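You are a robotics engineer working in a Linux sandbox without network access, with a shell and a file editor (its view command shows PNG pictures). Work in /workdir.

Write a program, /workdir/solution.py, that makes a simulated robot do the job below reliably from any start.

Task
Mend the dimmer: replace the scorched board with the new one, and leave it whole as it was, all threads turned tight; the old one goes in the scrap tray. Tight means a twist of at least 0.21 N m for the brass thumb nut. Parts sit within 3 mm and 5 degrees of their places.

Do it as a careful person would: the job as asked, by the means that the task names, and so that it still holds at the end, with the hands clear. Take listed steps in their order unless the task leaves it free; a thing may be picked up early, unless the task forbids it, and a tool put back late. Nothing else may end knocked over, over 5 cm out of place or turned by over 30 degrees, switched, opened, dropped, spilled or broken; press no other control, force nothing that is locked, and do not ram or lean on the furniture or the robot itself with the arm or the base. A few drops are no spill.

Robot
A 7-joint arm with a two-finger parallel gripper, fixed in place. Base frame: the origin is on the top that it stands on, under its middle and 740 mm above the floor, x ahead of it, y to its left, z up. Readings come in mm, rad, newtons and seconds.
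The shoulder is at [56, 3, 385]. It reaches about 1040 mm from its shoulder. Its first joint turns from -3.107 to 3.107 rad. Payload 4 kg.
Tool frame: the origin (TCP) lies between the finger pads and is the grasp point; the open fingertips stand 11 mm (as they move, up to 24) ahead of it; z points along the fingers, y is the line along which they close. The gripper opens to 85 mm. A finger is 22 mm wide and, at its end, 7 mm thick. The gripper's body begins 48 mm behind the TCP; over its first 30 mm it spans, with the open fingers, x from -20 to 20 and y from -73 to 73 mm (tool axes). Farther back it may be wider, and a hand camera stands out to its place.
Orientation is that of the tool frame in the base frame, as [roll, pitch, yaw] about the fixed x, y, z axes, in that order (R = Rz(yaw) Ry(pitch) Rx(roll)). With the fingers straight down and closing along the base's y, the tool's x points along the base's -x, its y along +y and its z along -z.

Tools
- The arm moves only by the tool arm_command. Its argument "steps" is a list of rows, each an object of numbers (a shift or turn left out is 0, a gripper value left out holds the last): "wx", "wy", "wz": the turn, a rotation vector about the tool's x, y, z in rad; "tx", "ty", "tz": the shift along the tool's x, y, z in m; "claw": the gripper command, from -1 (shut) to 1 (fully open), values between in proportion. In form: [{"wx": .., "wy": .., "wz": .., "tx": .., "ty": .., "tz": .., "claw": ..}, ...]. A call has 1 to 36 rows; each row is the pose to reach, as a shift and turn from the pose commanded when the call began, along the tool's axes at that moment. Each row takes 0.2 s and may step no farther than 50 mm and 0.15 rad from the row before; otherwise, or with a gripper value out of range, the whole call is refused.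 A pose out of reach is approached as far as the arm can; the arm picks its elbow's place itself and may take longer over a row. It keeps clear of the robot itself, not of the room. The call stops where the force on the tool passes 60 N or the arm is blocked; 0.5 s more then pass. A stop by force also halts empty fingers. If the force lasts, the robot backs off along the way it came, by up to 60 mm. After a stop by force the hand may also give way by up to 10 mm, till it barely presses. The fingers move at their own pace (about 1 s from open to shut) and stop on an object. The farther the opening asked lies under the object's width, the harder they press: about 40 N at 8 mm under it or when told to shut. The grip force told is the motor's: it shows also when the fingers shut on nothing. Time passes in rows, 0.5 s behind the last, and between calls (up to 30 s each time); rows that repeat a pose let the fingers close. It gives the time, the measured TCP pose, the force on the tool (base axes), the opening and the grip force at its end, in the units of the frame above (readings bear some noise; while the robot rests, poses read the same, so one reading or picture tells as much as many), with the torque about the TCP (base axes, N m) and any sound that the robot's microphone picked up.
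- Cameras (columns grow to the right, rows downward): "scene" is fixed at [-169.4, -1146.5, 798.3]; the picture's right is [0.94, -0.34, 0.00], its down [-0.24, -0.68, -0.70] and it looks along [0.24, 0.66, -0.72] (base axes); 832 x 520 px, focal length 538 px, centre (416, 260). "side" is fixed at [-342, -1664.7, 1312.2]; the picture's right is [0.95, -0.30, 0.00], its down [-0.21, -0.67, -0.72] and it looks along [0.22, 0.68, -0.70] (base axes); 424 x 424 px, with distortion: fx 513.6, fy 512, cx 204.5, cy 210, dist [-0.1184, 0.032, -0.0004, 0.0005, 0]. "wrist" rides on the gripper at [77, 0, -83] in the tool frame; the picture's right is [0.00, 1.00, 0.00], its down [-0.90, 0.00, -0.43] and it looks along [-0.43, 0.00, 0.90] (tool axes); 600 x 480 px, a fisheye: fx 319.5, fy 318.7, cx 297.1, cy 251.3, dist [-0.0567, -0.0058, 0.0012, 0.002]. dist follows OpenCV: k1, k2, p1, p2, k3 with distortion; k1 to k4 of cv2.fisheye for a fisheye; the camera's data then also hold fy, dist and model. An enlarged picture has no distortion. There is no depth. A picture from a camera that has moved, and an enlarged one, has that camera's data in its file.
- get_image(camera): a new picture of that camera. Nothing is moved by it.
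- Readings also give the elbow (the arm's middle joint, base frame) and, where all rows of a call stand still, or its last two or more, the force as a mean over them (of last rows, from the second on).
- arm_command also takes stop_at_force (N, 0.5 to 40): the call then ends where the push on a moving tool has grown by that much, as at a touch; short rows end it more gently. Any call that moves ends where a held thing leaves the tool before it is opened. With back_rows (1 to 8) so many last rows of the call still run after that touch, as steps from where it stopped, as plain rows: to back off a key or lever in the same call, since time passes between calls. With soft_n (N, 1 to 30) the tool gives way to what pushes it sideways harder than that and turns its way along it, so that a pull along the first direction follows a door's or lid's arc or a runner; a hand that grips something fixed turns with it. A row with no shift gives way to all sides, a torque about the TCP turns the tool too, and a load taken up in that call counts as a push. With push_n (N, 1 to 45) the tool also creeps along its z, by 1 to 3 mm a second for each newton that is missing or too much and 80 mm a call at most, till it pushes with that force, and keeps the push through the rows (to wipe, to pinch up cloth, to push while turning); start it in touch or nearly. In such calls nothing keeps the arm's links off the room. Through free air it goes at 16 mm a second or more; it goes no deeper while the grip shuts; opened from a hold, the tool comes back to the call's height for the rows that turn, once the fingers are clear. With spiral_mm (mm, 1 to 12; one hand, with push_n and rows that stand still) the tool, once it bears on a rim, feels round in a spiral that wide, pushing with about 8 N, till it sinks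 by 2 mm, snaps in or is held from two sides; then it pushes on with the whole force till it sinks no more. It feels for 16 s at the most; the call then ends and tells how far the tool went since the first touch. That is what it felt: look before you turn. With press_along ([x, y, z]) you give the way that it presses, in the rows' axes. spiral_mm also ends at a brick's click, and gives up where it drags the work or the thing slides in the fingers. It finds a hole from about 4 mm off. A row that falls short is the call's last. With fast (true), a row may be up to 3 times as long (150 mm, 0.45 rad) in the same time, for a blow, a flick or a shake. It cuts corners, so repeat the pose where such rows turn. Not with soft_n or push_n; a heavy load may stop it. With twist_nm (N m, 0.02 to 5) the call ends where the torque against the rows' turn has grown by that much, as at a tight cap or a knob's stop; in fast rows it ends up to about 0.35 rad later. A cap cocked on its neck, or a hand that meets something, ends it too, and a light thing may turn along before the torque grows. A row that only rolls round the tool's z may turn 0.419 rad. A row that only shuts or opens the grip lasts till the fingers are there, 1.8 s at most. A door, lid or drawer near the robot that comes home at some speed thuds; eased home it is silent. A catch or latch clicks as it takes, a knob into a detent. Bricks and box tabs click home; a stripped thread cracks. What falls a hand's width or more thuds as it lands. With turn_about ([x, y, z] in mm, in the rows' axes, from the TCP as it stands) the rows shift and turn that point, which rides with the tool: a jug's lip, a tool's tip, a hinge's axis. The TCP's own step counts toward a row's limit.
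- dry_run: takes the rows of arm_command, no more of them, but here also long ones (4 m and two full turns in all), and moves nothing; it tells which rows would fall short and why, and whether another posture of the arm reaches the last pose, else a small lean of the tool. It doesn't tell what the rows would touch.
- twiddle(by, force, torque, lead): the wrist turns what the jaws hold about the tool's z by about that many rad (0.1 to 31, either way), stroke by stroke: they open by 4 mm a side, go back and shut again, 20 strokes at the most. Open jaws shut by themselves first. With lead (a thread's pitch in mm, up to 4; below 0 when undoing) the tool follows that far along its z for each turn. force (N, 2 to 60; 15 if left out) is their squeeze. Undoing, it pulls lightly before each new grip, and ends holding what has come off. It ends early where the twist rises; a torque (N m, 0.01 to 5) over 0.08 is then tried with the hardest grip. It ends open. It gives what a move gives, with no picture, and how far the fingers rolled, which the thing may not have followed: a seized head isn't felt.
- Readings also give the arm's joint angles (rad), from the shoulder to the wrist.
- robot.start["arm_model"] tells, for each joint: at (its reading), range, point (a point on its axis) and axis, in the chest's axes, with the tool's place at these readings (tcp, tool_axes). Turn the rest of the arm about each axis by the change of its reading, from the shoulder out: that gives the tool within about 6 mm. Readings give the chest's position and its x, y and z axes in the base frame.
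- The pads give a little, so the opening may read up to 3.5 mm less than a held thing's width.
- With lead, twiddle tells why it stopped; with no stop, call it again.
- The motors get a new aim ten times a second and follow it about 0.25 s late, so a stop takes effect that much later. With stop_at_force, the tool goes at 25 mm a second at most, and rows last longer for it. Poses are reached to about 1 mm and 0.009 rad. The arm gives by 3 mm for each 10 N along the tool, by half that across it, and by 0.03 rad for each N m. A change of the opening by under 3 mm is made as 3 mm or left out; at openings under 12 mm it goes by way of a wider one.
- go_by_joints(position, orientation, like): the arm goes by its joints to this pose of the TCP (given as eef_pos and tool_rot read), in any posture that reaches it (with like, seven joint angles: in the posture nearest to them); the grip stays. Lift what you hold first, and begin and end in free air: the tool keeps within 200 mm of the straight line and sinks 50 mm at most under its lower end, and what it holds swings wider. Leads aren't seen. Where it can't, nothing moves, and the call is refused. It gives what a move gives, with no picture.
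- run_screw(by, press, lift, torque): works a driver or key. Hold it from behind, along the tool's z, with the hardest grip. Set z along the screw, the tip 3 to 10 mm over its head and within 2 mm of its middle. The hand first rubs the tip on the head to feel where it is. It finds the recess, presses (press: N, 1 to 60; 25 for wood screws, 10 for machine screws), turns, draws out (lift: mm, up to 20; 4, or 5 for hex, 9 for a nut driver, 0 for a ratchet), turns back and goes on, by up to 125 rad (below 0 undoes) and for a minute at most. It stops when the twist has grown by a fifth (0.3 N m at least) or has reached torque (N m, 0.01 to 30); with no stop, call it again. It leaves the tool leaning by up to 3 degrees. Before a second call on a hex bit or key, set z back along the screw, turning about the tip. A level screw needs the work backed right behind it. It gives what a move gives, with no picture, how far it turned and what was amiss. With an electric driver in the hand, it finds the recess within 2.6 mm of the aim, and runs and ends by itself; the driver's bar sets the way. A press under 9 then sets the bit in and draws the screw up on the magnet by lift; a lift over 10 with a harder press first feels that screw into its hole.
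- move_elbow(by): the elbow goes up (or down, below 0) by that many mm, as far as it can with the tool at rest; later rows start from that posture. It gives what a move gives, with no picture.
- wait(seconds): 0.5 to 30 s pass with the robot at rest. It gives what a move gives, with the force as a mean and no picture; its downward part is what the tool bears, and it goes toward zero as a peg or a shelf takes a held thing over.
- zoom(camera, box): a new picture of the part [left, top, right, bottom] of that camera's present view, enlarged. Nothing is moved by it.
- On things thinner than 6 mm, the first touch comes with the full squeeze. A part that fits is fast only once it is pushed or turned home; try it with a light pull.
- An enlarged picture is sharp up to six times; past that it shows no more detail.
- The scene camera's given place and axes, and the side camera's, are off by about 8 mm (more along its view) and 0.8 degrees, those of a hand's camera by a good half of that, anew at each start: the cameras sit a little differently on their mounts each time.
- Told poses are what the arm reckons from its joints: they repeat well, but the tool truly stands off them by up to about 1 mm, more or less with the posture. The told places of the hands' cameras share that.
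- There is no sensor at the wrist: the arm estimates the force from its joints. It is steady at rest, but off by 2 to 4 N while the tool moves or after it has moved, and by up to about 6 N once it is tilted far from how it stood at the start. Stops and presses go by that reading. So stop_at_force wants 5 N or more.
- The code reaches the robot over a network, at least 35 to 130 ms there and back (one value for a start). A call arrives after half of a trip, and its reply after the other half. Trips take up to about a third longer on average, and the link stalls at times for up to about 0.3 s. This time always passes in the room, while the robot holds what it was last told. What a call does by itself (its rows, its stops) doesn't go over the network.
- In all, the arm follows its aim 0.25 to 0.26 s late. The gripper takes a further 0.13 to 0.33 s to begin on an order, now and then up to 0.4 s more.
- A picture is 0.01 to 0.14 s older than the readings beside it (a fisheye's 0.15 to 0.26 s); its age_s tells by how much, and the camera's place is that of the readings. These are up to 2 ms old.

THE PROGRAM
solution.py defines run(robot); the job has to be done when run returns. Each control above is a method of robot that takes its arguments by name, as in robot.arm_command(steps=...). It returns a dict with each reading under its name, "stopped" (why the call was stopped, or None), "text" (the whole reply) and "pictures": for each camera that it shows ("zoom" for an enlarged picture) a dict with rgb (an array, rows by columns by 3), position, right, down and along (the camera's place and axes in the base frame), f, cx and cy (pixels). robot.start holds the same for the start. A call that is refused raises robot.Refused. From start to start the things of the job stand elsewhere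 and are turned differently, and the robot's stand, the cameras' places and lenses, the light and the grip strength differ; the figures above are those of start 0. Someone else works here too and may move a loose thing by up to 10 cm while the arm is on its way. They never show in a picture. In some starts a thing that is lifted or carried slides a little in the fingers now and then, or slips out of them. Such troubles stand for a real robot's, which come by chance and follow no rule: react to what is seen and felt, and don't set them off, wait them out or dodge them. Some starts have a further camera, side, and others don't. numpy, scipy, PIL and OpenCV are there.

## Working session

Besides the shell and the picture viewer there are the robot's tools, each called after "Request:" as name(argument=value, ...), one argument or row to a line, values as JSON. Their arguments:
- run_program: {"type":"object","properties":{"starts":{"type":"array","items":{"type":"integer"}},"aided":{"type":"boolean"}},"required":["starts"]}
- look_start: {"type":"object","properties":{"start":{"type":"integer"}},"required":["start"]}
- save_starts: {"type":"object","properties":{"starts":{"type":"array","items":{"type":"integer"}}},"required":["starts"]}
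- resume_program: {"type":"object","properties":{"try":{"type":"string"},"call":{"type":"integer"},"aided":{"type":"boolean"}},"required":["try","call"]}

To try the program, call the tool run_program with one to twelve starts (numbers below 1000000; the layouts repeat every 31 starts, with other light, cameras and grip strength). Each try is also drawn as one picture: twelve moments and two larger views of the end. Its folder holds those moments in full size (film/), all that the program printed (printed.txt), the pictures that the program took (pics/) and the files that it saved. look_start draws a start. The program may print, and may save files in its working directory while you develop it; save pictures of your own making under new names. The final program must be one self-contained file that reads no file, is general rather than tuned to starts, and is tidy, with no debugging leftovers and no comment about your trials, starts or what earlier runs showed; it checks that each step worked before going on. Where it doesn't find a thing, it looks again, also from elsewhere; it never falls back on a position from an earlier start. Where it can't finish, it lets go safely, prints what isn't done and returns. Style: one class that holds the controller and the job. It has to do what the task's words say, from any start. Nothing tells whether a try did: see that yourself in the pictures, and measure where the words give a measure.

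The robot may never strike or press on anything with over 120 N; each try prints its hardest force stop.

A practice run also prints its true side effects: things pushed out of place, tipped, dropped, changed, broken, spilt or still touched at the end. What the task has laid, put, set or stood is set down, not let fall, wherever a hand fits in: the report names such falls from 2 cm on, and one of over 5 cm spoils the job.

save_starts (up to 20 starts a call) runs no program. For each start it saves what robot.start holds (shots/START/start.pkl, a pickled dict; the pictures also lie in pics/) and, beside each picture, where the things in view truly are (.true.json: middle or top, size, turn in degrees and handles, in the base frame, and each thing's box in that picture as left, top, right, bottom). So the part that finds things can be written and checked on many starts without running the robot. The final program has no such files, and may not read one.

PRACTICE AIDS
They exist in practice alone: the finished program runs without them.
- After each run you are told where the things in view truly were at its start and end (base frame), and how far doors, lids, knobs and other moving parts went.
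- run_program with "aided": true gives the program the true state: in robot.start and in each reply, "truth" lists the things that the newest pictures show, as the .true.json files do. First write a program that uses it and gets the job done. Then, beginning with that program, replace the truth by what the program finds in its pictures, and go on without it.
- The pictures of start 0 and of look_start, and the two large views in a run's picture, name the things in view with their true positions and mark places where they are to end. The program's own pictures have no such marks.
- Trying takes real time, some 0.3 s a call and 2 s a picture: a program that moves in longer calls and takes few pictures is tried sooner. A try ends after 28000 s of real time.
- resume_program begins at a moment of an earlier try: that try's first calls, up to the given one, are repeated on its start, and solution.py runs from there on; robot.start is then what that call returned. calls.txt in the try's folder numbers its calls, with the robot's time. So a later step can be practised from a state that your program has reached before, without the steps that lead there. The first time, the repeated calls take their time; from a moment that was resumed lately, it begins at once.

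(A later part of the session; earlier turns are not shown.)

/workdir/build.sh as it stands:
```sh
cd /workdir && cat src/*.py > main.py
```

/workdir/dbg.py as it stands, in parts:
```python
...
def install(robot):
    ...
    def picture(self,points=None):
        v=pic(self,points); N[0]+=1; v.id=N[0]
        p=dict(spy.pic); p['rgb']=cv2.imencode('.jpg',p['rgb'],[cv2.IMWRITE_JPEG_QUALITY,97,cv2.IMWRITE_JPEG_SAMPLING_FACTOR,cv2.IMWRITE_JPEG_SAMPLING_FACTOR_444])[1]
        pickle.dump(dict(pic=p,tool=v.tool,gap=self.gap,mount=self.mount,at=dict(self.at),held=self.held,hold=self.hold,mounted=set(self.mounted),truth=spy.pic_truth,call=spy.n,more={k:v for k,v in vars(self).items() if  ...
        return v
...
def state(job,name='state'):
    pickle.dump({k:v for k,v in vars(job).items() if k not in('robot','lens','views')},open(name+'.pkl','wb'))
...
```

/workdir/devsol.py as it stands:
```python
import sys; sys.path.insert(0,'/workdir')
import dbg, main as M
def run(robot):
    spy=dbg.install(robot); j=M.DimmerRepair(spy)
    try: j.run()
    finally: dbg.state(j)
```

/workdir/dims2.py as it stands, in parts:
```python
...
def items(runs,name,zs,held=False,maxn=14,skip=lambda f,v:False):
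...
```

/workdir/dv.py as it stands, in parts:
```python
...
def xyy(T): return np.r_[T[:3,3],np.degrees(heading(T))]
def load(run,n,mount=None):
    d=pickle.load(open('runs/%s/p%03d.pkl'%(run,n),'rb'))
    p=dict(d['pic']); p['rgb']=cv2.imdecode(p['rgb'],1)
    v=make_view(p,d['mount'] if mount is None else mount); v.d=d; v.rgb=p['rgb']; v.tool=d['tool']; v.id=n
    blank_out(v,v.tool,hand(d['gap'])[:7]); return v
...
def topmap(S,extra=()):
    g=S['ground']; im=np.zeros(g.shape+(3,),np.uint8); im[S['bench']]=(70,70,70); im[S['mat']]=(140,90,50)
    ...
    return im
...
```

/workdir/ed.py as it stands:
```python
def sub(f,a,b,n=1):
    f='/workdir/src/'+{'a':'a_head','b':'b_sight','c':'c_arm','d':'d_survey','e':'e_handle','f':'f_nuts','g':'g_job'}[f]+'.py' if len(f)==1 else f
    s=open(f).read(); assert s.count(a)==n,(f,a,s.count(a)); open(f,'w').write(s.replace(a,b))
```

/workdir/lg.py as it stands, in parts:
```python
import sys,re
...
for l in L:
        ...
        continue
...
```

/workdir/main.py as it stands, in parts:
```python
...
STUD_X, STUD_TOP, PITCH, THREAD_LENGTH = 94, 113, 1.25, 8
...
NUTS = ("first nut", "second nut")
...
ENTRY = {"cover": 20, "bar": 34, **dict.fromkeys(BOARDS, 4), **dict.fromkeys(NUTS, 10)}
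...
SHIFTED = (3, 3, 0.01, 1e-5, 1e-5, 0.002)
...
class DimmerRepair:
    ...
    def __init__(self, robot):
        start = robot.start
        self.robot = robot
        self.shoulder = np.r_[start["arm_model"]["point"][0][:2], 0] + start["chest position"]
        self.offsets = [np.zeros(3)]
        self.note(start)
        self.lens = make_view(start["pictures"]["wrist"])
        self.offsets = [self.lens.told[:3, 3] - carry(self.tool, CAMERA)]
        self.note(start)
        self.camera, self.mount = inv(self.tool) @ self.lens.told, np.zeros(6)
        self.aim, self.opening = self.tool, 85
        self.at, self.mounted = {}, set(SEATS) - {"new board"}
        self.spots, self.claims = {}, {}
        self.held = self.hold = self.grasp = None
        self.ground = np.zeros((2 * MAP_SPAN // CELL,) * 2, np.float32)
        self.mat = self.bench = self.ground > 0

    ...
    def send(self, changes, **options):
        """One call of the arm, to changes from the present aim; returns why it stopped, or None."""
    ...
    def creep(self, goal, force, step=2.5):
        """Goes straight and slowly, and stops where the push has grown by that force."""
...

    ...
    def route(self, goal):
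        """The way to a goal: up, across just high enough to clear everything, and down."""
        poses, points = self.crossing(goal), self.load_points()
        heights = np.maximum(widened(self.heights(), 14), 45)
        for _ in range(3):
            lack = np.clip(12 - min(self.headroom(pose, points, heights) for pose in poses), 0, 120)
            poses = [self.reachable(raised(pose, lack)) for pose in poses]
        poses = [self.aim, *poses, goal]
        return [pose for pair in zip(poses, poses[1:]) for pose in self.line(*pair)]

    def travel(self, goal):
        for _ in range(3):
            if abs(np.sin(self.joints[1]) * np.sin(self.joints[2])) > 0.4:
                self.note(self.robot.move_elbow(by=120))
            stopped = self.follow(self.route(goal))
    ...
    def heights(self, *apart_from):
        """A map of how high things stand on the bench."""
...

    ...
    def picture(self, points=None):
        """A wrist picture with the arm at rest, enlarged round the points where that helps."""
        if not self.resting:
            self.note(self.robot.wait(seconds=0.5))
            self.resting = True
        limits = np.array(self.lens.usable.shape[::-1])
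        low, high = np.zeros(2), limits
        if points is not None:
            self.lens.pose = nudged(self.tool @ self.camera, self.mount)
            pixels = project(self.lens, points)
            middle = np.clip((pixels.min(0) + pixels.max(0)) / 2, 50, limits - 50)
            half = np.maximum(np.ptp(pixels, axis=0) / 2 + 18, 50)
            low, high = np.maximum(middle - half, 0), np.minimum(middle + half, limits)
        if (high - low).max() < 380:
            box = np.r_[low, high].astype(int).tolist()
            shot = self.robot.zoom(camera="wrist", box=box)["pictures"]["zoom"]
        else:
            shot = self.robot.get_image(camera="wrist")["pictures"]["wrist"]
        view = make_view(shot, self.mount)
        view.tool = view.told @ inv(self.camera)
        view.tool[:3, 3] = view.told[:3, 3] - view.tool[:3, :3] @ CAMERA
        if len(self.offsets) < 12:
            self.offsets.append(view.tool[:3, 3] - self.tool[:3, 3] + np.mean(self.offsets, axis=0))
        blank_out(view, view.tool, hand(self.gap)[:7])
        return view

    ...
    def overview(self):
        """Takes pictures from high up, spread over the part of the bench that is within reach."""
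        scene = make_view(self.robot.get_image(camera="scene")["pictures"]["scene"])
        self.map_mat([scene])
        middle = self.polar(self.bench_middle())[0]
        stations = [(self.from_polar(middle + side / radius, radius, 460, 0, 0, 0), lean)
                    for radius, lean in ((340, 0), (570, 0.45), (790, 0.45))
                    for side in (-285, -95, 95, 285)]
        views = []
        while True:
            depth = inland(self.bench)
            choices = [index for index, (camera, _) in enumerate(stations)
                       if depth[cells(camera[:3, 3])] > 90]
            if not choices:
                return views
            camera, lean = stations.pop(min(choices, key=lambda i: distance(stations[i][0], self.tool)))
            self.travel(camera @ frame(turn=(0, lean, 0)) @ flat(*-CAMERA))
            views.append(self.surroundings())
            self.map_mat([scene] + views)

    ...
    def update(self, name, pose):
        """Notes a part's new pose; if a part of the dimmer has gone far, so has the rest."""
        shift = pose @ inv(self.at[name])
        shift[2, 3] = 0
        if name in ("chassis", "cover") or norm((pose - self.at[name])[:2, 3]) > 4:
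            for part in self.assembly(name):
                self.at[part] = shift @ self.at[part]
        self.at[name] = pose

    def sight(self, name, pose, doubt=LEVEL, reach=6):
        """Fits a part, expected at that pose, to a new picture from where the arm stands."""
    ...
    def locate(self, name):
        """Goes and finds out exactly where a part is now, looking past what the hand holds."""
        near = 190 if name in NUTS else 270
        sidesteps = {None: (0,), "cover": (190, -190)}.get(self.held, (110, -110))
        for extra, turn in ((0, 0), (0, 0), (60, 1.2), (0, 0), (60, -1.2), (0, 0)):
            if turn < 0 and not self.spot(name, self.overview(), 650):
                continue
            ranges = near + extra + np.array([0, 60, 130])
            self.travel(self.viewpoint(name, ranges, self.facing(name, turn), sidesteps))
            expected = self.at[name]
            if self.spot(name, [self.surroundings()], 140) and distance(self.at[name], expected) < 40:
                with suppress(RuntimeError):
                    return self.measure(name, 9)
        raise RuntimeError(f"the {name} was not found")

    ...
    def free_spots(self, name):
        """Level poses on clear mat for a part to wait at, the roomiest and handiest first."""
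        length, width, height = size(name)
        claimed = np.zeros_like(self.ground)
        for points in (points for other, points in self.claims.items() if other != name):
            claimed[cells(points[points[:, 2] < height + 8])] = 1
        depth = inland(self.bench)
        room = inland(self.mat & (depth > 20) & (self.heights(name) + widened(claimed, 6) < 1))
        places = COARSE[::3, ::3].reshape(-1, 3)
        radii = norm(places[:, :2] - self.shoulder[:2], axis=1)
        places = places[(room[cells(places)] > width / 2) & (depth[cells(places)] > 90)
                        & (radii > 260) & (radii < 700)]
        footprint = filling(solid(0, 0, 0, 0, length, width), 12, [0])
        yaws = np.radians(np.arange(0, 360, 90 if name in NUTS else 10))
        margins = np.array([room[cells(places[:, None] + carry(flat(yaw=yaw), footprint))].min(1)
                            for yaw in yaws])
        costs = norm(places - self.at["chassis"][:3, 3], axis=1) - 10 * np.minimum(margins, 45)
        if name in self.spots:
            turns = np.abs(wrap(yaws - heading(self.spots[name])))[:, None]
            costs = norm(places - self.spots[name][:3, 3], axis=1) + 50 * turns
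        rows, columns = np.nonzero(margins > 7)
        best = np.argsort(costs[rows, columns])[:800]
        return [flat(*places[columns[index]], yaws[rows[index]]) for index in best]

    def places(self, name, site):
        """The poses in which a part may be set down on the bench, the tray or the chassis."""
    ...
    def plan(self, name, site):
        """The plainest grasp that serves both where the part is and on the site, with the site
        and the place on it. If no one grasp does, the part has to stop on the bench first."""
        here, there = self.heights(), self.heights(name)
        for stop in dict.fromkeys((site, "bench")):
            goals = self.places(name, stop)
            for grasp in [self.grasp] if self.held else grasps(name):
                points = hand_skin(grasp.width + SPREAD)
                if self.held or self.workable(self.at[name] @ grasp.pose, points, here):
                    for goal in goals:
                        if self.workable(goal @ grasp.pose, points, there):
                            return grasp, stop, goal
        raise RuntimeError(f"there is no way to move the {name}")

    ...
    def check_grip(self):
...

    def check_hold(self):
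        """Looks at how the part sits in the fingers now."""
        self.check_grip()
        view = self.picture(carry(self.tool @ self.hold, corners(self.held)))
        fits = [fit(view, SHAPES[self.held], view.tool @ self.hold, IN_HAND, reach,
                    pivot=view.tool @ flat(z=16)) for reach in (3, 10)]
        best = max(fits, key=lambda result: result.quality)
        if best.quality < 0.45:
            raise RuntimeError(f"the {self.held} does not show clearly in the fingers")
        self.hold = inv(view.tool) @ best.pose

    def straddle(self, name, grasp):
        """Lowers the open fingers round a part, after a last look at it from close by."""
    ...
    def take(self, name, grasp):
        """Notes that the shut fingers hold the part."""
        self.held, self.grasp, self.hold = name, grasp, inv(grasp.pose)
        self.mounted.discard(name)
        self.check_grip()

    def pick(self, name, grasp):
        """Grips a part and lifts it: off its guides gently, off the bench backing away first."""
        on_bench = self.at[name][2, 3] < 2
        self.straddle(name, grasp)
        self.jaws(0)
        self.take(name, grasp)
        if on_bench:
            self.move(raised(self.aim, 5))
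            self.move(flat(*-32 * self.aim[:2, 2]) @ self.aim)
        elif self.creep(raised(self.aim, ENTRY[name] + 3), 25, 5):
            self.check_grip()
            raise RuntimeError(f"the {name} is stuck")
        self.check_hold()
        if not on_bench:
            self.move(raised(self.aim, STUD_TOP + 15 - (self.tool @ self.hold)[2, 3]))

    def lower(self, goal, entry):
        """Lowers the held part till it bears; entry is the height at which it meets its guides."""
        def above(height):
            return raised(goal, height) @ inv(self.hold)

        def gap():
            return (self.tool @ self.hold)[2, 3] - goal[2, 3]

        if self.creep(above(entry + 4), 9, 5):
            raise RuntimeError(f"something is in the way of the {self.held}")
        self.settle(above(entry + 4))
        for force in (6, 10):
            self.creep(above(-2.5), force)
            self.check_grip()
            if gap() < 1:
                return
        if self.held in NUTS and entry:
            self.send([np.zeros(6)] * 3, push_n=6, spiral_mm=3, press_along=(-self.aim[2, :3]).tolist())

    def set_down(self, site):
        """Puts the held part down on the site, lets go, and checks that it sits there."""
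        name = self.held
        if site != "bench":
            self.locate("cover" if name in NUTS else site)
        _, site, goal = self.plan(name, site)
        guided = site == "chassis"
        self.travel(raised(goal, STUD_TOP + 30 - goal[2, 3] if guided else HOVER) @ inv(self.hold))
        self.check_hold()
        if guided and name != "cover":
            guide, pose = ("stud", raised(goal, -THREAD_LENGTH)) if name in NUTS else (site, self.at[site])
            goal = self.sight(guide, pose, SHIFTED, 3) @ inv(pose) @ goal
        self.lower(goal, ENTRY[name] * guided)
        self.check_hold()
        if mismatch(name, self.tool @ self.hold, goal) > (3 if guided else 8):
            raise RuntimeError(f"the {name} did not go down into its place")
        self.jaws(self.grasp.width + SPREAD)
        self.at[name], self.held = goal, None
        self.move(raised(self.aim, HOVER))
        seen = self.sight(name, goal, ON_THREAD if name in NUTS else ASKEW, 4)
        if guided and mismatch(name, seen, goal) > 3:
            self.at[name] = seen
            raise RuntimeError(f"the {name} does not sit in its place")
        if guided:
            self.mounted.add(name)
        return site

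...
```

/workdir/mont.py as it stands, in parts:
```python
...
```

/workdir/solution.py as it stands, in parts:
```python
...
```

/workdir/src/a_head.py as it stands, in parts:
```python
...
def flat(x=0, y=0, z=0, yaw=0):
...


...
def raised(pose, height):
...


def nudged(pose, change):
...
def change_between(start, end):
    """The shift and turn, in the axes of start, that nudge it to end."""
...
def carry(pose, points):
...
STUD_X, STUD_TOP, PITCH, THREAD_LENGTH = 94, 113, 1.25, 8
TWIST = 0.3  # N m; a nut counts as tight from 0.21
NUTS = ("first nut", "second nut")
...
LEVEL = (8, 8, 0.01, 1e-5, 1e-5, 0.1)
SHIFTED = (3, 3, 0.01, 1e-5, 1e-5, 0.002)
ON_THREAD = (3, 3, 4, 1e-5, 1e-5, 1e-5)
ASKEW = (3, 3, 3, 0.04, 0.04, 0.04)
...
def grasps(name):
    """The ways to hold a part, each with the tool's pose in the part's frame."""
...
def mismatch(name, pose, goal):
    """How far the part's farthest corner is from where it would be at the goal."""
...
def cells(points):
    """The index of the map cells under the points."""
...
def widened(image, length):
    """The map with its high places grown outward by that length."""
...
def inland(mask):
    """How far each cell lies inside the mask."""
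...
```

Request:
resume_program(
  try="018_start9",
  call=565,
  aided=true,
)

```text
start 9: the program ran to its end; ended at 1047 s after 48 calls; force stops 0; side effects: none; picture: runs/022_start9/film.png
truly, at the start (base frame, mm): dimmer chassis middle [495.0, 111.0, 57.0], turned -30.0 degrees; new board middle [261.0, 239.0, 24.0], turned 22.0 degrees; vented cover middle [495.0, 111.0, 72.0], turned -30.0 degrees; brass thumb nut middle [413.0, 158.0, 103.0], turned -30.0 degrees; brass thumb nut middle [576.0, 64.0, 103.0], turned -30.0 degrees; scrap top [807.0, 135.0, 4.0], turned -27.0 degrees; leaflet middle [592.0, 379.0, 133.0], turned -4.0 degrees; scrap tray middle [807.0, 135.0, 13.0], turned -27.0 degrees
truly, at the end (base frame, mm): dimmer chassis middle [494.0, 110.0, 57.0], turned -30.0 degrees; new board middle [495.0, 110.0, 54.0], turned -30.0 degrees; vented cover middle [494.0, 111.0, 72.0], turned -30.0 degrees; brass thumb nut middle [412.0, 157.0, 103.0], turned 29.0 degrees; brass thumb nut middle [576.0, 64.0, 103.0], turned 12.0 degrees; scorched board middle [794.0, 142.0, 28.0], turned 153.0 degrees; scrap top [807.0, 135.0, 4.0], turned -27.0 degrees; scrap tray middle [807.0, 135.0, 13.0], turned -27.0 degrees; leaflet middle [592.0, 379.0, 133.0], turned -4.0 degrees
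[{'name': 'dimmer chassis', 'centre': [494.0, 110.0, 57.0], 'size': [250.0, 116.0, 113.0], 'yaw': -30.0, 'tilt': 0, 'foot_top_z': [0.0, 113.0]}, {'name': 'new board', 'centre': [495.0, 110.0, 54.0], 'size': [150.0, 50.0, 49.0], 'yaw': -30.0, 'tilt': 0, 'foot_top_z': [30.0, 79.0]}, {'name': 'vented cover', 'centre': [494.0, 111.0, 72.0], 'size': [230.0, 86.0, 95.0], 'yaw': -30.0, 'tilt': 0, 'foot_top_z': [24.0, 119.0]}, {'name': 'brass thumb nut', 'centre': [412.0, 157.0, 103.0], 'size': [30.0, 30.0, 16.0], 'yaw': 29.0, 'tilt': 0, 'foot_top_z': [95.0, 111.0]}, {'name': 'brass thumb nut', 'centre': [576.0, 64.0, 103.0], 'size': [30.0, 30.0, 16.0], 'yaw': 14.0, 'tilt': 0, 'foot_top_z': [95.0, 1
air 0.3 None 1.91
air 0.2 None 1.91
air 0.1 None 1.91
0 tool 0.4 torque [-0.08, 0.18, 0.47] [[], []]
1 tool 1.6 torque [-0.04, 0.19, 0.43] [[], []]
2 tool 2.7 torque [-0.12, 0.12, 0.43] [[], []]
3 tool 3.9 torque [0.02, 0.14, 0.36] [[], []]
4 tool 5.5 torque [-0.16, 0.5, 0.11] [[], []]
5 tool 6.5 torque [-0.01, 0.17, 0.39] [[], []]
6 tool 7.6 torque [-0.05, 0.33, 0.13] [[], []]
7 tool 9.0 torque [-0.13, 0.41, 0.19] [[], []]
8 tool 10.1 torque [0.22, 0.09, 0.26] [[], []]
9 tool 11.0 torque [0.21, 0.13, 0.11] [[], []]
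10 tool 12.6 torque [-0.03, 0.29, 0.19] [[], []]
11 tool 13.6 torque [-0.16, 0.3, 0.09] [[], []]
12 tool 14.6 torque [0.16, -0.03, 0.22] [[], []]
13 tool 15.7 torque [0.08, 0.29, 0.1] [[], []]
```

```bash
cd /workdir && cat offplan.py; cat > /tmp/t.py <<'EOF'
from dv import *
S=pickle.load(open('runs/018_start3/state.pkl','rb'))
print({k:xyy(v) for k,v in S['spots'].items()}, list(S['claims']))
im=topmap(S,[(60,0,0)])
for k,p in S['claims'].items():
    lo=p[p[:,2]<100]; im[cells(lo)]=(255,255,255)
cv2.imwrite('v/a.png',im[380:1020,200:850])
EOF
python /tmp/t.py; python lg.py 018_start3 'reserve' 3
```

```text
from dv import *
import time
def job(r):
    s=int(r.split('start')[1])
    class R: start=pickle.load(open('shots/%d/start.pkl'%(s%31),'rb'))
    j=DimmerRepair(R); S=pickle.load(open('runs/%s/state.pkl'%r,'rb')); 
    for k in('at','ground','mat','bench','mounted'): setattr(j,k,S[k])
    return j
if __name__=='__main__':
  ims=[]
  for r in sys.argv[1:]:
    j=job(r); p=j.plan; out=[]; tools=[]
    def plan(n,site):
        try: g,stop,goal=p(n,site)
        except RuntimeError: out.append(n+' NONE'); raise
        out.append('%s:%s l%.0f y%.0f'%(n[:5],stop[:2],np.degrees(np.arccos(-g.pose[2,2])),np.degrees(g.yaw))); return g,stop,goal
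    j.plan=plan; t=time.time(); j.reserve()
    j.straddle=lambda *a:0
    for n in NUTS:
        try: g,st=j.take_stance(n,1); out.append('l%.0f s%.1f'%(np.degrees(np.arccos(-g.pose[2,2])),st))
        except RuntimeError: out.append('NO STANCE')
    print(r[-7:],*out,'%.0fs'%(time.time()-t),sep=' | ')
    S=dict(vars(j)); S['at']=dict(j.at); im=topmap(S)
    for n,P in j.spots.items():
        q=np.stack(cells(carry(P,corners(n))[[0,2,6,4]])[::-1],-1); cv2.polylines(im,[q.astype(np.int32)],True,(0,255,255),2)
    for n,P in j.claims.items(): im[cells(P[P[:,2]<100])]=255
    m=np.argwhere(S['bench']).mean(0).astype(int); m=np.clip((m+510)//2,330,690); m=np.array(cells(j.at['chassis'][:3,3])).clip(260,760); im=np.ascontiguousarray(im[m[0]-260:m[0]+260,m[1]-260:m[1]+260]); cv2.putText(im,r.split('start')[1],(10,40),0,1.4,(255,255,255),2); ims.append(im)
  mont(ims,4,'v/a.png',440)
{'cover': array([513., 153.,   0.,   0.]), 'bar': array([729., 171.,   0., -80.]), 'first nut': array([351., 117.,   0.,   0.]), 'second nut': array([549.,  63.,   0., -90.])} ['old board', 'new board', 'cover', 'bar', 'first nut', 'second nut']
reserve
take_off first nut
unscrew first nut
```

View /workdir/v/a.png

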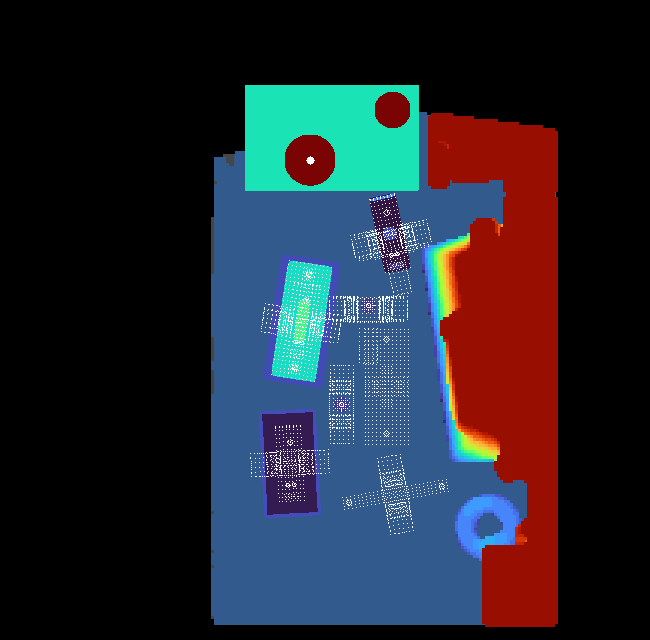

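View /workdir/runs/018_start3/film/00.png

```text
The path /workdir/runs/018_start3/film/00.png does not exist. Please provide a valid path.
```

```bash
cd /workdir && cat > /tmp/e2.py <<'EOF'
from ed import sub
sub('a','TWIST = 0.3  #','TWIST = 0.27  #')
sub('a','SHIFTED = (3, 3, 0.01, 1e-5, 1e-5, 0.002)\n','')
sub('c','''        if (high - low).max() < 380:
''','''        rim = np.maximum(high - self.lens.centre, self.lens.centre - low) / self.lens.focal
        if (high - low).max() < 380 and norm(rim) < 0.95:
''')
sub('c','''        self.held = self.hold = self.grasp = None
''','''        self.held = self.hold = self.grasp = self.bias = None
''')
sub('d','''        if name in ("chassis", "cover") or norm((pose - self.at[name])[:2, 3]) > 4:
''','''        if name in ("chassis", "cover") or mismatch(name, shift @ self.at[name], self.at[name]) > 4:
''')
sub('d','{None: (0,), "cover": (190, -190)}','{None: (0,), "cover": (170, -170)}')
sub('e','''        depth = inland(self.bench)
        room = inland(self.mat & (depth > 20) & (self.heights(name) + widened(claimed, 6) < 1))
''','''        depth = inland(self.bench)
        bare = self.mat & (depth > 20) & (self.heights(name) < 1)
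        room, unclaimed = inland(bare), inland(bare & (widened(claimed, 6) < 1))
''')
sub('e','''        margins = np.array([room[cells(places[:, None] + carry(flat(yaw=yaw), footprint))].min(1)
                            for yaw in yaws])
        costs = norm(places - self.at["chassis"][:3, 3], axis=1) - 10 * np.minimum(margins, 45)
''','''        under = cells(np.array([places[:, None] + carry(flat(yaw=yaw), footprint) for yaw in yaws]))
        margins, spare = room[under].min(2), unclaimed[under].min(2)
        costs = norm(places - self.at["chassis"][:3, 3], axis=1) - 10 * np.minimum(spare, 45)
''')
sub('e','''        best = np.argsort(costs[rows, columns])[:800]
''','''        best = np.argsort((costs + 900 * (spare <= 7))[rows, columns])[:1500]
''')
sub('e','''        here, there = self.heights(), self.heights(name)
        for stop in dict.fromkeys((site, "bench")):
            goals = self.places(name, stop)
            for grasp in [self.grasp] if self.held else grasps(name):
''','''        here, there, choices = self.heights(), self.heights(name), grasps(name)
        if self.held:
            there, choices = there - 3, [SimpleNamespace(pose=inv(self.hold), width=self.grasp.width)]
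        for stop in dict.fromkeys((site, "bench")):
            goals = self.places(name, stop)
            for grasp in choices:
''')
sub('e','''    def check_hold(self):
        """Looks at how the part sits in the fingers now."""
        self.check_grip()
''','''    def seen_hold(self):
        """How the part appears to sit in the fingers now."""
        self.check_grip()
''')
sub('e','''        self.hold = inv(view.tool) @ best.pose

''','''        return inv(view.tool) @ best.pose

    def check_hold(self):
        self.hold = self.seen_hold() @ self.bias

''')
sub('e','''        """Notes that the shut fingers hold the part."""
        self.held, self.grasp, self.hold = name, grasp, inv(grasp.pose)
        self.mounted.discard(name)
        self.check_grip()
''','''        """Notes that the shut fingers hold the part, and by how much the camera misjudges that."""
        miss = change_between(self.at[name] @ grasp.pose, self.tool) * (1, 0, 1, 0, 1, 0)
        self.held, self.grasp, self.hold = name, grasp, inv(nudged(grasp.pose, miss))
        self.mounted.discard(name)
        self.bias = np.eye(4)
        seen = self.seen_hold()
        if mismatch(name, seen, self.hold) < 3:
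            self.bias = inv(seen) @ self.hold
''')
sub('f','''                    self.take(name, grasp)
                    return self.check_hold()
''','''                    self.at[name] = raised(self.at[name], ENTRY[name] + 4)
                    return self.take(name, grasp)
''')
sub('e','''        for force in (6, 10):
            self.creep(above(-2.5), force)
            self.check_grip()
            if gap() < 1:
                return
        if self.held in NUTS and entry:
            self.send([np.zeros(6)] * 3, push_n=6, spiral_mm=3, press_along=(-self.aim[2, :3]).tolist())
''','''        for _ in range(3):
            bears = self.creep(raised(self.aim, -gap() - 4.5), 5, 1.25)
            self.check_grip()
            if not bears:
                raise RuntimeError(f"the {self.held} found nothing to rest on")
            if entry and gap() > 0.9:
                self.send([np.zeros(6)] * 3, push_n=6, spiral_mm=3, press_along=(-self.aim[2, :3]).tolist())
            if gap() < 0.9 or not entry:
                return
''')
sub('e','''            self.locate("cover" if name in NUTS else site)
''','''            self.locate("cover" if name in NUTS else "bar" if name == "cover" else site)
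''')
sub('e','''        if guided and name != "cover":
            guide, pose = ("stud", raised(goal, -THREAD_LENGTH)) if name in NUTS else (site, self.at[site])
            goal = self.sight(guide, pose, SHIFTED, 3) @ inv(pose) @ goal
''','''        if guided and name in NUTS:
            goal = raised(self.sight("stud", raised(goal, -THREAD_LENGTH), reach=3), THREAD_LENGTH)
''')
sub('/workdir/dbg.py',"'seen_hold')","'bias')")
EOF
python /tmp/e2.py && sh build.sh && cp devsol.py solution.py && python offplan.py 016_start3 016_start22 016_start7 016_start9 2>&1 | tail; ls runs | grep 016
```

```text
_start3 | old b:tr l0 y0 | new b:ch l14 y0 | cover:be l0 y0 | bar:be l0 y0 | first:be l7 y0 | secon:be l0 y0 | l14 s2.6 | l0 s4.6 | 2s
start22 | old b:tr l0 y0 | new b:ch l28 y90 | cover:be l0 y0 | bar:be l0 y0 | first:be l0 y0 | secon:be l0 y0 | l0 s4.6 | l0 s4.6 | 1s
_start7 | old b:tr l0 y0 | new b:ch l0 y0 | cover:be l0 y0 | bar:be l0 y0 | first:be l14 y60 | secon:be l0 y0 | l14 s2.2 | l0 s4.6 | 2s
_start9 | old b:tr l7 y0 | new b:ch l0 y0 | cover:be l0 y0 | bar:be l0 y0 | first:be l0 y0 | secon:be l0 y0 | l0 s4.6 | l0 s4.6 | 1s
016_start0
016_start1
016_start13
016_start2
016_start22
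016_start23
016_start25
016_start29
016_start3
016_start5
016_start7
016_start9
```

```bash
cd /workdir && python - <<'EOF'
from ed import sub
sub('f','self.at[name] = raised(self.at[name], ENTRY[name] + 4)','self.at[name] = self.tool @ inv(grasp.pose)')
EOF
sh build.sh; nproc
```

```text
2
```

Request:
run_program(
  starts=[1,2,3,4,5,6,8,10,11,12,13,22],
  aided=true,
)

```text
start 1: the program ran to its end; ended at 1159 s after 602 calls; force stops 0; side effects: none; picture: runs/023_start1/film.png
truly, at the start (base frame, mm): dimmer chassis middle [406.0, -481.0, 57.0], turned 146.0 degrees; new board middle [168.0, -467.0, 24.0], turned -14.0 degrees; vented cover middle [406.0, -481.0, 72.0], turned 146.0 degrees; brass thumb nut middle [484.0, -533.0, 103.0], turned 146.0 degrees; brass thumb nut middle [328.0, -429.0, 103.0], turned 146.0 degrees; scrap top [14.0, -279.0, 4.0], turned 153.0 degrees; leaflet middle [-63.0, -611.0, 133.0], turned 134.0 degrees; scrap tray middle [14.0, -279.0, 13.0], turned 153.0 degrees; masking tape middle [-284.0, -361.0, 13.0], turned 135.0 degrees
truly, at the end (base frame, mm): dimmer chassis middle [406.0, -481.0, 57.0], turned 146.0 degrees; new board middle [406.0, -481.0, 54.0], turned 146.0 degrees; vented cover middle [407.0, -482.0, 72.0], turned 147.0 degrees; brass thumb nut middle [484.0, -533.0, 103.0], turned -170.0 degrees; brass thumb nut middle [328.0, -429.0, 103.0], turned -164.0 degrees; scorched board middle [14.0, -281.0, 28.0], turned -27.0 degrees; scrap top [14.0, -279.0, 4.0], turned 153.0 degrees; scrap tray middle [14.0, -279.0, 13.0], turned 153.0 degrees; leaflet middle [-63.0, -611.0, 133.0], turned 134.0 degrees
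Trouble: the bar did not go down into its place.
The dimmer is mended.

start 2: the program ran to its end; ended at 1151 s after 649 calls; force stops 0; side effects: none; picture: runs/023_start2/film.png
truly, at the start (base frame, mm): dimmer chassis middle [449.0, 469.0, 57.0], turned -147.0 degrees; new board middle [551.0, 330.0, 24.0], turned -128.0 degrees; vented cover middle [448.0, 469.0, 72.0], turned -147.0 degrees; brass thumb nut middle [527.0, 521.0, 103.0], turned -147.0 degrees; brass thumb nut middle [370.0, 418.0, 103.0], turned -147.0 degrees; scrap top [323.0, 147.0, 4.0], turned 25.0 degrees; leaflet middle [503.0, 29.0, 133.0], turned -132.0 degrees; scrap tray middle [323.0, 147.0, 13.0], turned 25.0 degrees
truly, at the end (base frame, mm): dimmer chassis middle [448.0, 469.0, 57.0], turned -147.0 degrees; new board middle [448.0, 469.0, 54.0], turned -147.0 degrees; vented cover middle [448.0, 469.0, 72.0], turned -146.0 degrees; brass thumb nut middle [527.0, 521.0, 103.0], turned -109.0 degrees; brass thumb nut middle [370.0, 418.0, 103.0], turned -85.0 degrees; scorched board middle [323.0, 149.0, 28.0], turned -155.0 degrees; scrap top [323.0, 147.0, 4.0], turned 25.0 degrees; scrap tray middle [323.0, 147.0, 13.0], turned 25.0 degrees; leaflet middle [503.0, 29.0, 133.0], turned -132.0 degrees
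Trouble: the new board did not go down into its place.
Trouble: the new board does not sit in its place.
Trouble: the cover is not between the fingers.
The dimmer is mended.

start 3: the program ran to its end; ended at 1293 s after 676 calls; force stops 0; side effects: none; picture: runs/023_start3/film.png
truly, at the start (base frame, mm): dimmer chassis middle [383.0, -17.0, 57.0], turned -9.0 degrees; new board middle [204.0, 160.0, 24.0], turned 14.0 degrees; vented cover middle [383.0, -17.0, 72.0], turned -9.0 degrees; brass thumb nut middle [290.0, -3.0, 103.0], turned -9.0 degrees; brass thumb nut middle [476.0, -31.0, 103.0], turned -9.0 degrees; scrap top [666.0, -35.0, 4.0], turned 4.0 degrees; scrap tray middle [666.0, -35.0, 13.0], turned 4.0 degrees
truly, at the end (base frame, mm): dimmer chassis middle [383.0, -17.0, 57.0], turned -9.0 degrees; new board middle [383.0, -16.0, 54.0], turned -9.0 degrees; vented cover middle [384.0, -16.0, 72.0], turned -9.0 degrees; brass thumb nut middle [290.0, -2.0, 103.0], turned 112.0 degrees; brass thumb nut middle [476.0, -31.0, 103.0], turned 42.0 degrees; scorched board middle [666.0, -34.0, 28.0], turned 4.0 degrees; scrap top [666.0, -35.0, 4.0], turned 4.0 degrees; scrap tray middle [666.0, -35.0, 13.0], turned 4.0 degrees; leaflet middle [437.0, 352.0, 133.0], turned 8.0 degrees
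Trouble: the new board did not go down into its place.
The dimmer is mended.

start 4: the program ran to its end; ended at 444 s after 241 calls; force stops 0; side effects: su cover is still touched; picture: runs/023_start4/film.png
truly, at the start (base frame, mm): dimmer chassis middle [398.0, 60.0, 57.0], turned -29.0 degrees; new board middle [182.0, 117.0, 24.0], turned -93.0 degrees; vented cover middle [398.0, 60.0, 72.0], turned -29.0 degrees; brass thumb nut middle [316.0, 106.0, 103.0], turned -29.0 degrees; brass thumb nut middle [480.0, 14.0, 103.0], turned -29.0 degrees; scrap top [735.0, 123.0, 4.0], turned -6.0 degrees
truly, at the end (base frame, mm): dimmer chassis middle [398.0, 60.0, 57.0], turned -29.0 degrees; new board middle [182.0, 117.0, 24.0], turned -93.0 degrees; orange retaining bar middle [398.0, 60.0, 85.0], turned -29.0 degrees; vented cover middle [568.0, 208.0, 153.0], turned 20.0 degrees; brass thumb nut middle [569.0, -45.0, 8.0], turned 32.0 degrees; brass thumb nut middle [281.0, 225.0, 8.0], turned 53.0 degrees; scorched board middle [398.0, 60.0, 54.0], turned -29.0 degrees; scrap top [736.0, 123.0, 4.0], turned -6.0 degrees; scrap tray middle [736.0, 123.0, 13.0], turned -6.0 degrees; leaflet middle [371.0, 397.0, 133.0], turned -9.0 degrees; masking tape middle [795.0, 406.0, 13.0], turned 0.0 degrees
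Trouble: something is in the way of the cover.
Trouble: something is in the way of the cover.
Trouble: something is in the way of the cover.
Trouble: something is in the way of the cover.
Trouble: something is in the way of the cover.
Trouble: something is in the way of the cover.
Trouble: something is in the way of the cover.
Trouble: something is in the way of the cover.
Trouble: something is in the way of the cover.
Trouble: something is in the way of the cover.
Trouble: something is in the way of the cover.
Trouble: something is in the way of the cover.
Not done: take the cover out; take the bar out; take the old board out; put the new board in; put the bar in; put the cover in; put the first nut in; put the second nut in

start 5: the program ran to its end; ended at 1033 s after 581 calls; force stops 0; side effects: none; picture: runs/023_start5/film.png
truly, at the start (base frame, mm): dimmer chassis middle [449.0, 78.0, 57.0], turned -54.0 degrees; new board middle [264.0, 70.0, 24.0], turned -79.0 degrees; vented cover middle [449.0, 78.0, 72.0], turned -54.0 degrees; brass thumb nut middle [394.0, 154.0, 103.0], turned -54.0 degrees; brass thumb nut middle [504.0, 2.0, 103.0], turned -54.0 degrees; scrap top [706.0, 120.0, 4.0], turned 8.0 degrees
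truly, at the end (base frame, mm): dimmer chassis middle [449.0, 77.0, 57.0], turned -54.0 degrees; new board middle [449.0, 77.0, 54.0], turned -54.0 degrees; vented cover middle [449.0, 77.0, 72.0], turned -53.0 degrees; brass thumb nut middle [394.0, 153.0, 103.0], turned 12.0 degrees; brass thumb nut middle [504.0, 1.0, 103.0], turned 10.0 degrees; scorched board middle [707.0, 121.0, 28.0], turned 9.0 degrees; scrap top [706.0, 120.0, 4.0], turned 8.0 degrees; scrap tray middle [706.0, 120.0, 13.0], turned 8.0 degrees
Trouble: the new board did not go down into its place.
The dimmer is mended.

start 6: the program ran to its end; ended at 956 s after 566 calls; force stops 0; side effects: none; picture: runs/023_start6/film.png
truly, at the start (base frame, mm): dimmer chassis middle [464.0, 76.0, 57.0], turned -45.0 degrees; new board middle [211.0, 64.0, 24.0], turned 86.0 degrees; vented cover middle [464.0, 76.0, 72.0], turned -45.0 degrees; brass thumb nut middle [396.0, 141.0, 103.0], turned -45.0 degrees; brass thumb nut middle [531.0, 10.0, 103.0], turned -45.0 degrees; scrap top [767.0, 110.0, 4.0], turned -25.0 degrees
truly, at the end (base frame, mm): dimmer chassis middle [463.0, 76.0, 57.0], turned -45.0 degrees; new board middle [464.0, 76.0, 54.0], turned -45.0 degrees; vented cover middle [464.0, 76.0, 72.0], turned -45.0 degrees; brass thumb nut middle [396.0, 142.0, 103.0], turned -12.0 degrees; brass thumb nut middle [530.0, 10.0, 103.0], turned 26.0 degrees; scorched board middle [767.0, 110.0, 28.0], turned -25.0 degrees; scrap top [767.0, 110.0, 4.0], turned -25.0 degrees; scrap tray middle [767.0, 110.0, 13.0], turned -25.0 degrees; leaflet middle [541.0, 445.0, 133.0], turned 7.0 degrees
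The dimmer is mended.

start 8: the program ran to its end; ended at 29 s after 31 calls; force stops 0; side effects: none; picture: runs/023_start8/film.png
truly, at the start (base frame, mm): dimmer chassis middle [324.0, 517.0, 57.0], turned -153.0 degrees; new board middle [405.0, 361.0, 24.0], turned -162.0 degrees; vented cover middle [324.0, 517.0, 72.0], turned -153.0 degrees; brass thumb nut middle [408.0, 559.0, 103.0], turned -153.0 degrees; brass thumb nut middle [240.0, 474.0, 103.0], turned -153.0 degrees; scrap top [142.0, 296.0, 4.0], turned 120.0 degrees; scrap tray middle [142.0, 296.0, 13.0], turned 120.0 degrees
truly, at the end (base frame, mm): dimmer chassis middle [324.0, 517.0, 57.0], turned -153.0 degrees; new board middle [405.0, 361.0, 24.0], turned -162.0 degrees; vented cover middle [324.0, 517.0, 72.0], turned -153.0 degrees; brass thumb nut middle [408.0, 559.0, 103.0], turned -153.0 degrees; brass thumb nut middle [240.0, 474.0, 103.0], turned -153.0 degrees; scrap top [142.0, 296.0, 4.0], turned 120.0 degrees; scrap tray middle [142.0, 296.0, 13.0], turned 120.0 degrees
Trouble: the arm was stopped on its way (stopped in row 2: the arm was blocked (arm near the robot's body); the commanded pose is now the measured one).
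Trouble: the arm was stopped on its way (stopped in row 2: the arm was blocked (arm near the robot's body); the commanded pose is now the measured one).
Trouble: the arm was stopped on its way (stopped in row 2: the arm was blocked (arm near the robot's body); the commanded pose is now the measured one).
Trouble: the arm was stopped on its way (stopped in row 2: the arm was blocked (arm near the robot's body); the commanded pose is now the measured one).
Trouble: the arm was stopped on its way (stopped in row 2: the arm was blocked (arm near the robot's body); the commanded pose is now the measured one).
Trouble: the arm was stopped on its way (stopped in row 2: the arm was blocked (arm near the robot's body); the commanded pose is now the measured one).
Not done: find the parts; plan where parts can wait; take the first nut out; take the second nut out; take the cover out; take the bar out; take the old board out; put the new board in; put the bar in; put the cover in; put the first nut in; put the second nut in

start 10: the program ran to its end; ended at 164 s after 107 calls; force stops 0; side effects: none; picture: runs/023_start10/film.png
truly, at the start (base frame, mm): dimmer chassis middle [363.0, 360.0, 57.0], turned 55.0 degrees; new board middle [122.0, 266.0, 24.0], turned 88.0 degrees; vented cover middle [363.0, 360.0, 72.0], turned 55.0 degrees; brass thumb nut middle [309.0, 283.0, 103.0], turned 55.0 degrees; brass thumb nut middle [417.0, 436.0, 103.0], turned 55.0 degrees; scrap top [534.0, 608.0, 4.0], turned 41.0 degrees
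truly, at the end (base frame, mm): dimmer chassis middle [363.0, 360.0, 57.0], turned 55.0 degrees; new board middle [122.0, 266.0, 24.0], turned 88.0 degrees; vented cover middle [363.0, 360.0, 72.0], turned 55.0 degrees; brass thumb nut middle [309.0, 283.0, 103.0], turned 55.0 degrees; brass thumb nut middle [417.0, 436.0, 103.0], turned 55.0 degrees; scrap top [534.0, 608.0, 4.0], turned 41.0 degrees
Trouble: the arm was stopped on its way (it fell short).
Trouble: the arm was stopped on its way (it fell short).
Trouble: the arm was stopped on its way (it fell short).
Trouble: the arm was stopped on its way (it fell short).
Trouble: the arm was stopped on its way (it fell short).
Trouble: the arm was stopped on its way (it fell short).
Not done: find the parts; plan where parts can wait; take the first nut out; take the second nut out; take the cover out; take the bar out; take the old board out; put the new board in; put the bar in; put the cover in; put the first nut in; put the second nut in

start 11: the program ran to its end; ended at 728 s after 432 calls; force stops 0; side effects: none; picture: runs/023_start11/film.png
truly, at the start (base frame, mm): dimmer chassis middle [339.0, 529.0, 57.0], turned -120.0 degrees; new board middle [545.0, 527.0, 24.0], turned -146.0 degrees; vented cover middle [339.0, 529.0, 72.0], turned -120.0 degrees; brass thumb nut middle [386.0, 610.0, 103.0], turned -120.0 degrees; brass thumb nut middle [292.0, 447.0, 103.0], turned -120.0 degrees; scrap top [175.0, 306.0, 4.0], turned 158.0 degrees; leaflet middle [505.0, 203.0, 133.0], turned -124.0 degrees; scrap tray middle [175.0, 306.0, 13.0], turned 158.0 degrees
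truly, at the end (base frame, mm): dimmer chassis middle [424.0, 476.0, 57.0], turned -118.0 degrees; new board middle [424.0, 476.0, 54.0], turned -118.0 degrees; orange retaining bar middle [409.0, 484.0, 85.0], turned -108.0 degrees; vented cover middle [446.0, 308.0, 48.0], turned -128.0 degrees; brass thumb nut middle [539.0, 510.0, 8.0], turned -45.0 degrees; brass thumb nut middle [262.0, 172.0, 8.0], turned -12.0 degrees; scorched board middle [176.0, 307.0, 28.0], turned -22.0 degrees; scrap top [175.0, 306.0, 4.0], turned 158.0 degrees; scrap tray middle [175.0, 306.0, 13.0], turned 158.0 degrees; leaflet middle [526.0, 185.0, 133.0], turned -128.0 degrees
Trouble: the new board is not between the fingers.
Trouble: the bar did not go down into its place.
Trouble: the arm was stopped on its way (stopped in row 5: the arm was blocked; the commanded pose is now the measured one).
Trouble: the arm was stopped on its way (stopped in row 4: the arm was blocked; the commanded pose is now the measured one).
Trouble: the bar is not between the fingers.
Trouble: there is no way to move the bar.
Trouble: the bar was not found.
Not done: put the bar in; put the cover in; put the first nut in; put the second nut in

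start 12: the program ran to its end; ended at 725 s after 475 calls; force stops 0; side effects: none; picture: runs/023_start12/film.png
truly, at the start (base frame, mm): dimmer chassis middle [396.0, 178.0, 57.0], turned -24.0 degrees; new board middle [181.0, 122.0, 24.0], turned 107.0 degrees; vented cover middle [396.0, 178.0, 72.0], turned -24.0 degrees; brass thumb nut middle [311.0, 217.0, 103.0], turned -24.0 degrees; brass thumb nut middle [482.0, 139.0, 103.0], turned -24.0 degrees; scrap top [722.0, 122.0, 4.0], turned 10.0 degrees; leaflet middle [374.0, 412.0, 133.0], turned -1.0 degrees; parts bin middle [-65.0, 456.0, 63.0], turned 3.0 degrees
truly, at the end (base frame, mm): dimmer chassis middle [396.0, 178.0, 57.0], turned -24.0 degrees; new board middle [397.0, 178.0, 54.0], turned -24.0 degrees; vented cover middle [395.0, 178.0, 72.0], turned -24.0 degrees; brass thumb nut middle [567.0, 82.0, 8.0], turned 16.0 degrees; brass thumb nut middle [225.0, 243.0, 8.0], turned -143.0 degrees; scorched board middle [722.0, 122.0, 28.0], turned 10.0 degrees; scrap top [722.0, 122.0, 4.0], turned 10.0 degrees; scrap tray middle [722.0, 122.0, 13.0], turned 10.0 degrees; leaflet middle [374.0, 412.0, 133.0], turned -1.0 degrees
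Trouble: the arm was stopped on its way (it fell short).
Trouble: the arm was stopped on its way (it fell short).
Trouble: the arm was stopped on its way (it fell short).
Trouble: the arm was stopped on its way (it fell short).
Trouble: the arm was stopped on its way (it fell short).
Trouble: the arm was stopped on its way (it fell short).
Not done: put the first nut in; put the second nut in

start 13: the program ran to its end; ended at 994 s after 571 calls; force stops 0; side effects: none; picture: runs/023_start13/film.png
truly, at the start (base frame, mm): dimmer chassis middle [482.0, 189.0, 57.0], turned -4.0 degrees; new board middle [188.0, 246.0, 24.0], turned -9.0 degrees; vented cover middle [482.0, 189.0, 72.0], turned -4.0 degrees; brass thumb nut middle [388.0, 195.0, 103.0], turned -4.0 degrees; brass thumb nut middle [576.0, 183.0, 103.0], turned -4.0 degrees; scrap top [779.0, 129.0, 4.0], turned -30.0 degrees; leaflet middle [535.0, 432.0, 133.0], turned -14.0 degrees; parts bin middle [35.0, 456.0, 63.0], turned 3.0 degrees
truly, at the end (base frame, mm): dimmer chassis middle [482.0, 188.0, 57.0], turned -4.0 degrees; new board middle [482.0, 189.0, 54.0], turned -4.0 degrees; vented cover middle [482.0, 188.0, 72.0], turned -4.0 degrees; brass thumb nut middle [388.0, 194.0, 103.0], turned 53.0 degrees; brass thumb nut middle [576.0, 182.0, 103.0], turned 61.0 degrees; scorched board middle [778.0, 129.0, 28.0], turned 151.0 degrees; scrap top [779.0, 129.0, 4.0], turned -30.0 degrees; leaflet middle [535.0, 432.0, 133.0], turned -14.0 degrees; scrap tray middle [779.0, 129.0, 13.0], turned -30.0 degrees
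The dimmer is mended.

start 22: the program ran to its end; ended at 497 s after 297 calls; force stops 0; side effects: none; picture: runs/023_start22/film.png
truly, at the start (base frame, mm): dimmer chassis middle [407.0, 109.0, 57.0], turned -8.0 degrees; new board middle [139.0, 131.0, 24.0], turned -89.0 degrees; vented cover middle [407.0, 109.0, 72.0], turned -8.0 degrees; brass thumb nut middle [314.0, 122.0, 103.0], turned -8.0 degrees; brass thumb nut middle [501.0, 96.0, 103.0], turned -8.0 degrees; scrap top [707.0, 129.0, 4.0], turned -30.0 degrees; leaflet middle [422.0, 445.0, 133.0], turned 4.0 degrees; scrap tray middle [707.0, 129.0, 13.0], turned -30.0 degrees
truly, at the end (base frame, mm): dimmer chassis middle [408.0, 109.0, 57.0], turned -8.0 degrees; new board middle [132.0, 73.0, 24.0], turned -89.0 degrees; orange retaining bar middle [333.0, 243.0, 6.0], turned 170.0 degrees; vented cover middle [603.0, 279.0, 48.0], turned 20.0 degrees; brass thumb nut middle [586.0, 8.0, 8.0], turned 47.0 degrees; brass thumb nut middle [333.0, 10.0, 8.0], turned 149.0 degrees; scorched board middle [708.0, 128.0, 28.0], turned -30.0 degrees; scrap top [707.0, 129.0, 4.0], turned -30.0 degrees
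Trouble: the new board does not show where it should.
Trouble: there is no way to move the new board.
Trouble: there is no way to move the new board.
Trouble: there is no way to move the new board.
Trouble: there is no way to move the new board.
Trouble: there is no way to move the new board.
Not done: put the new board in; put the bar in; put the cover in; put the first nut in; put the second nut in
```

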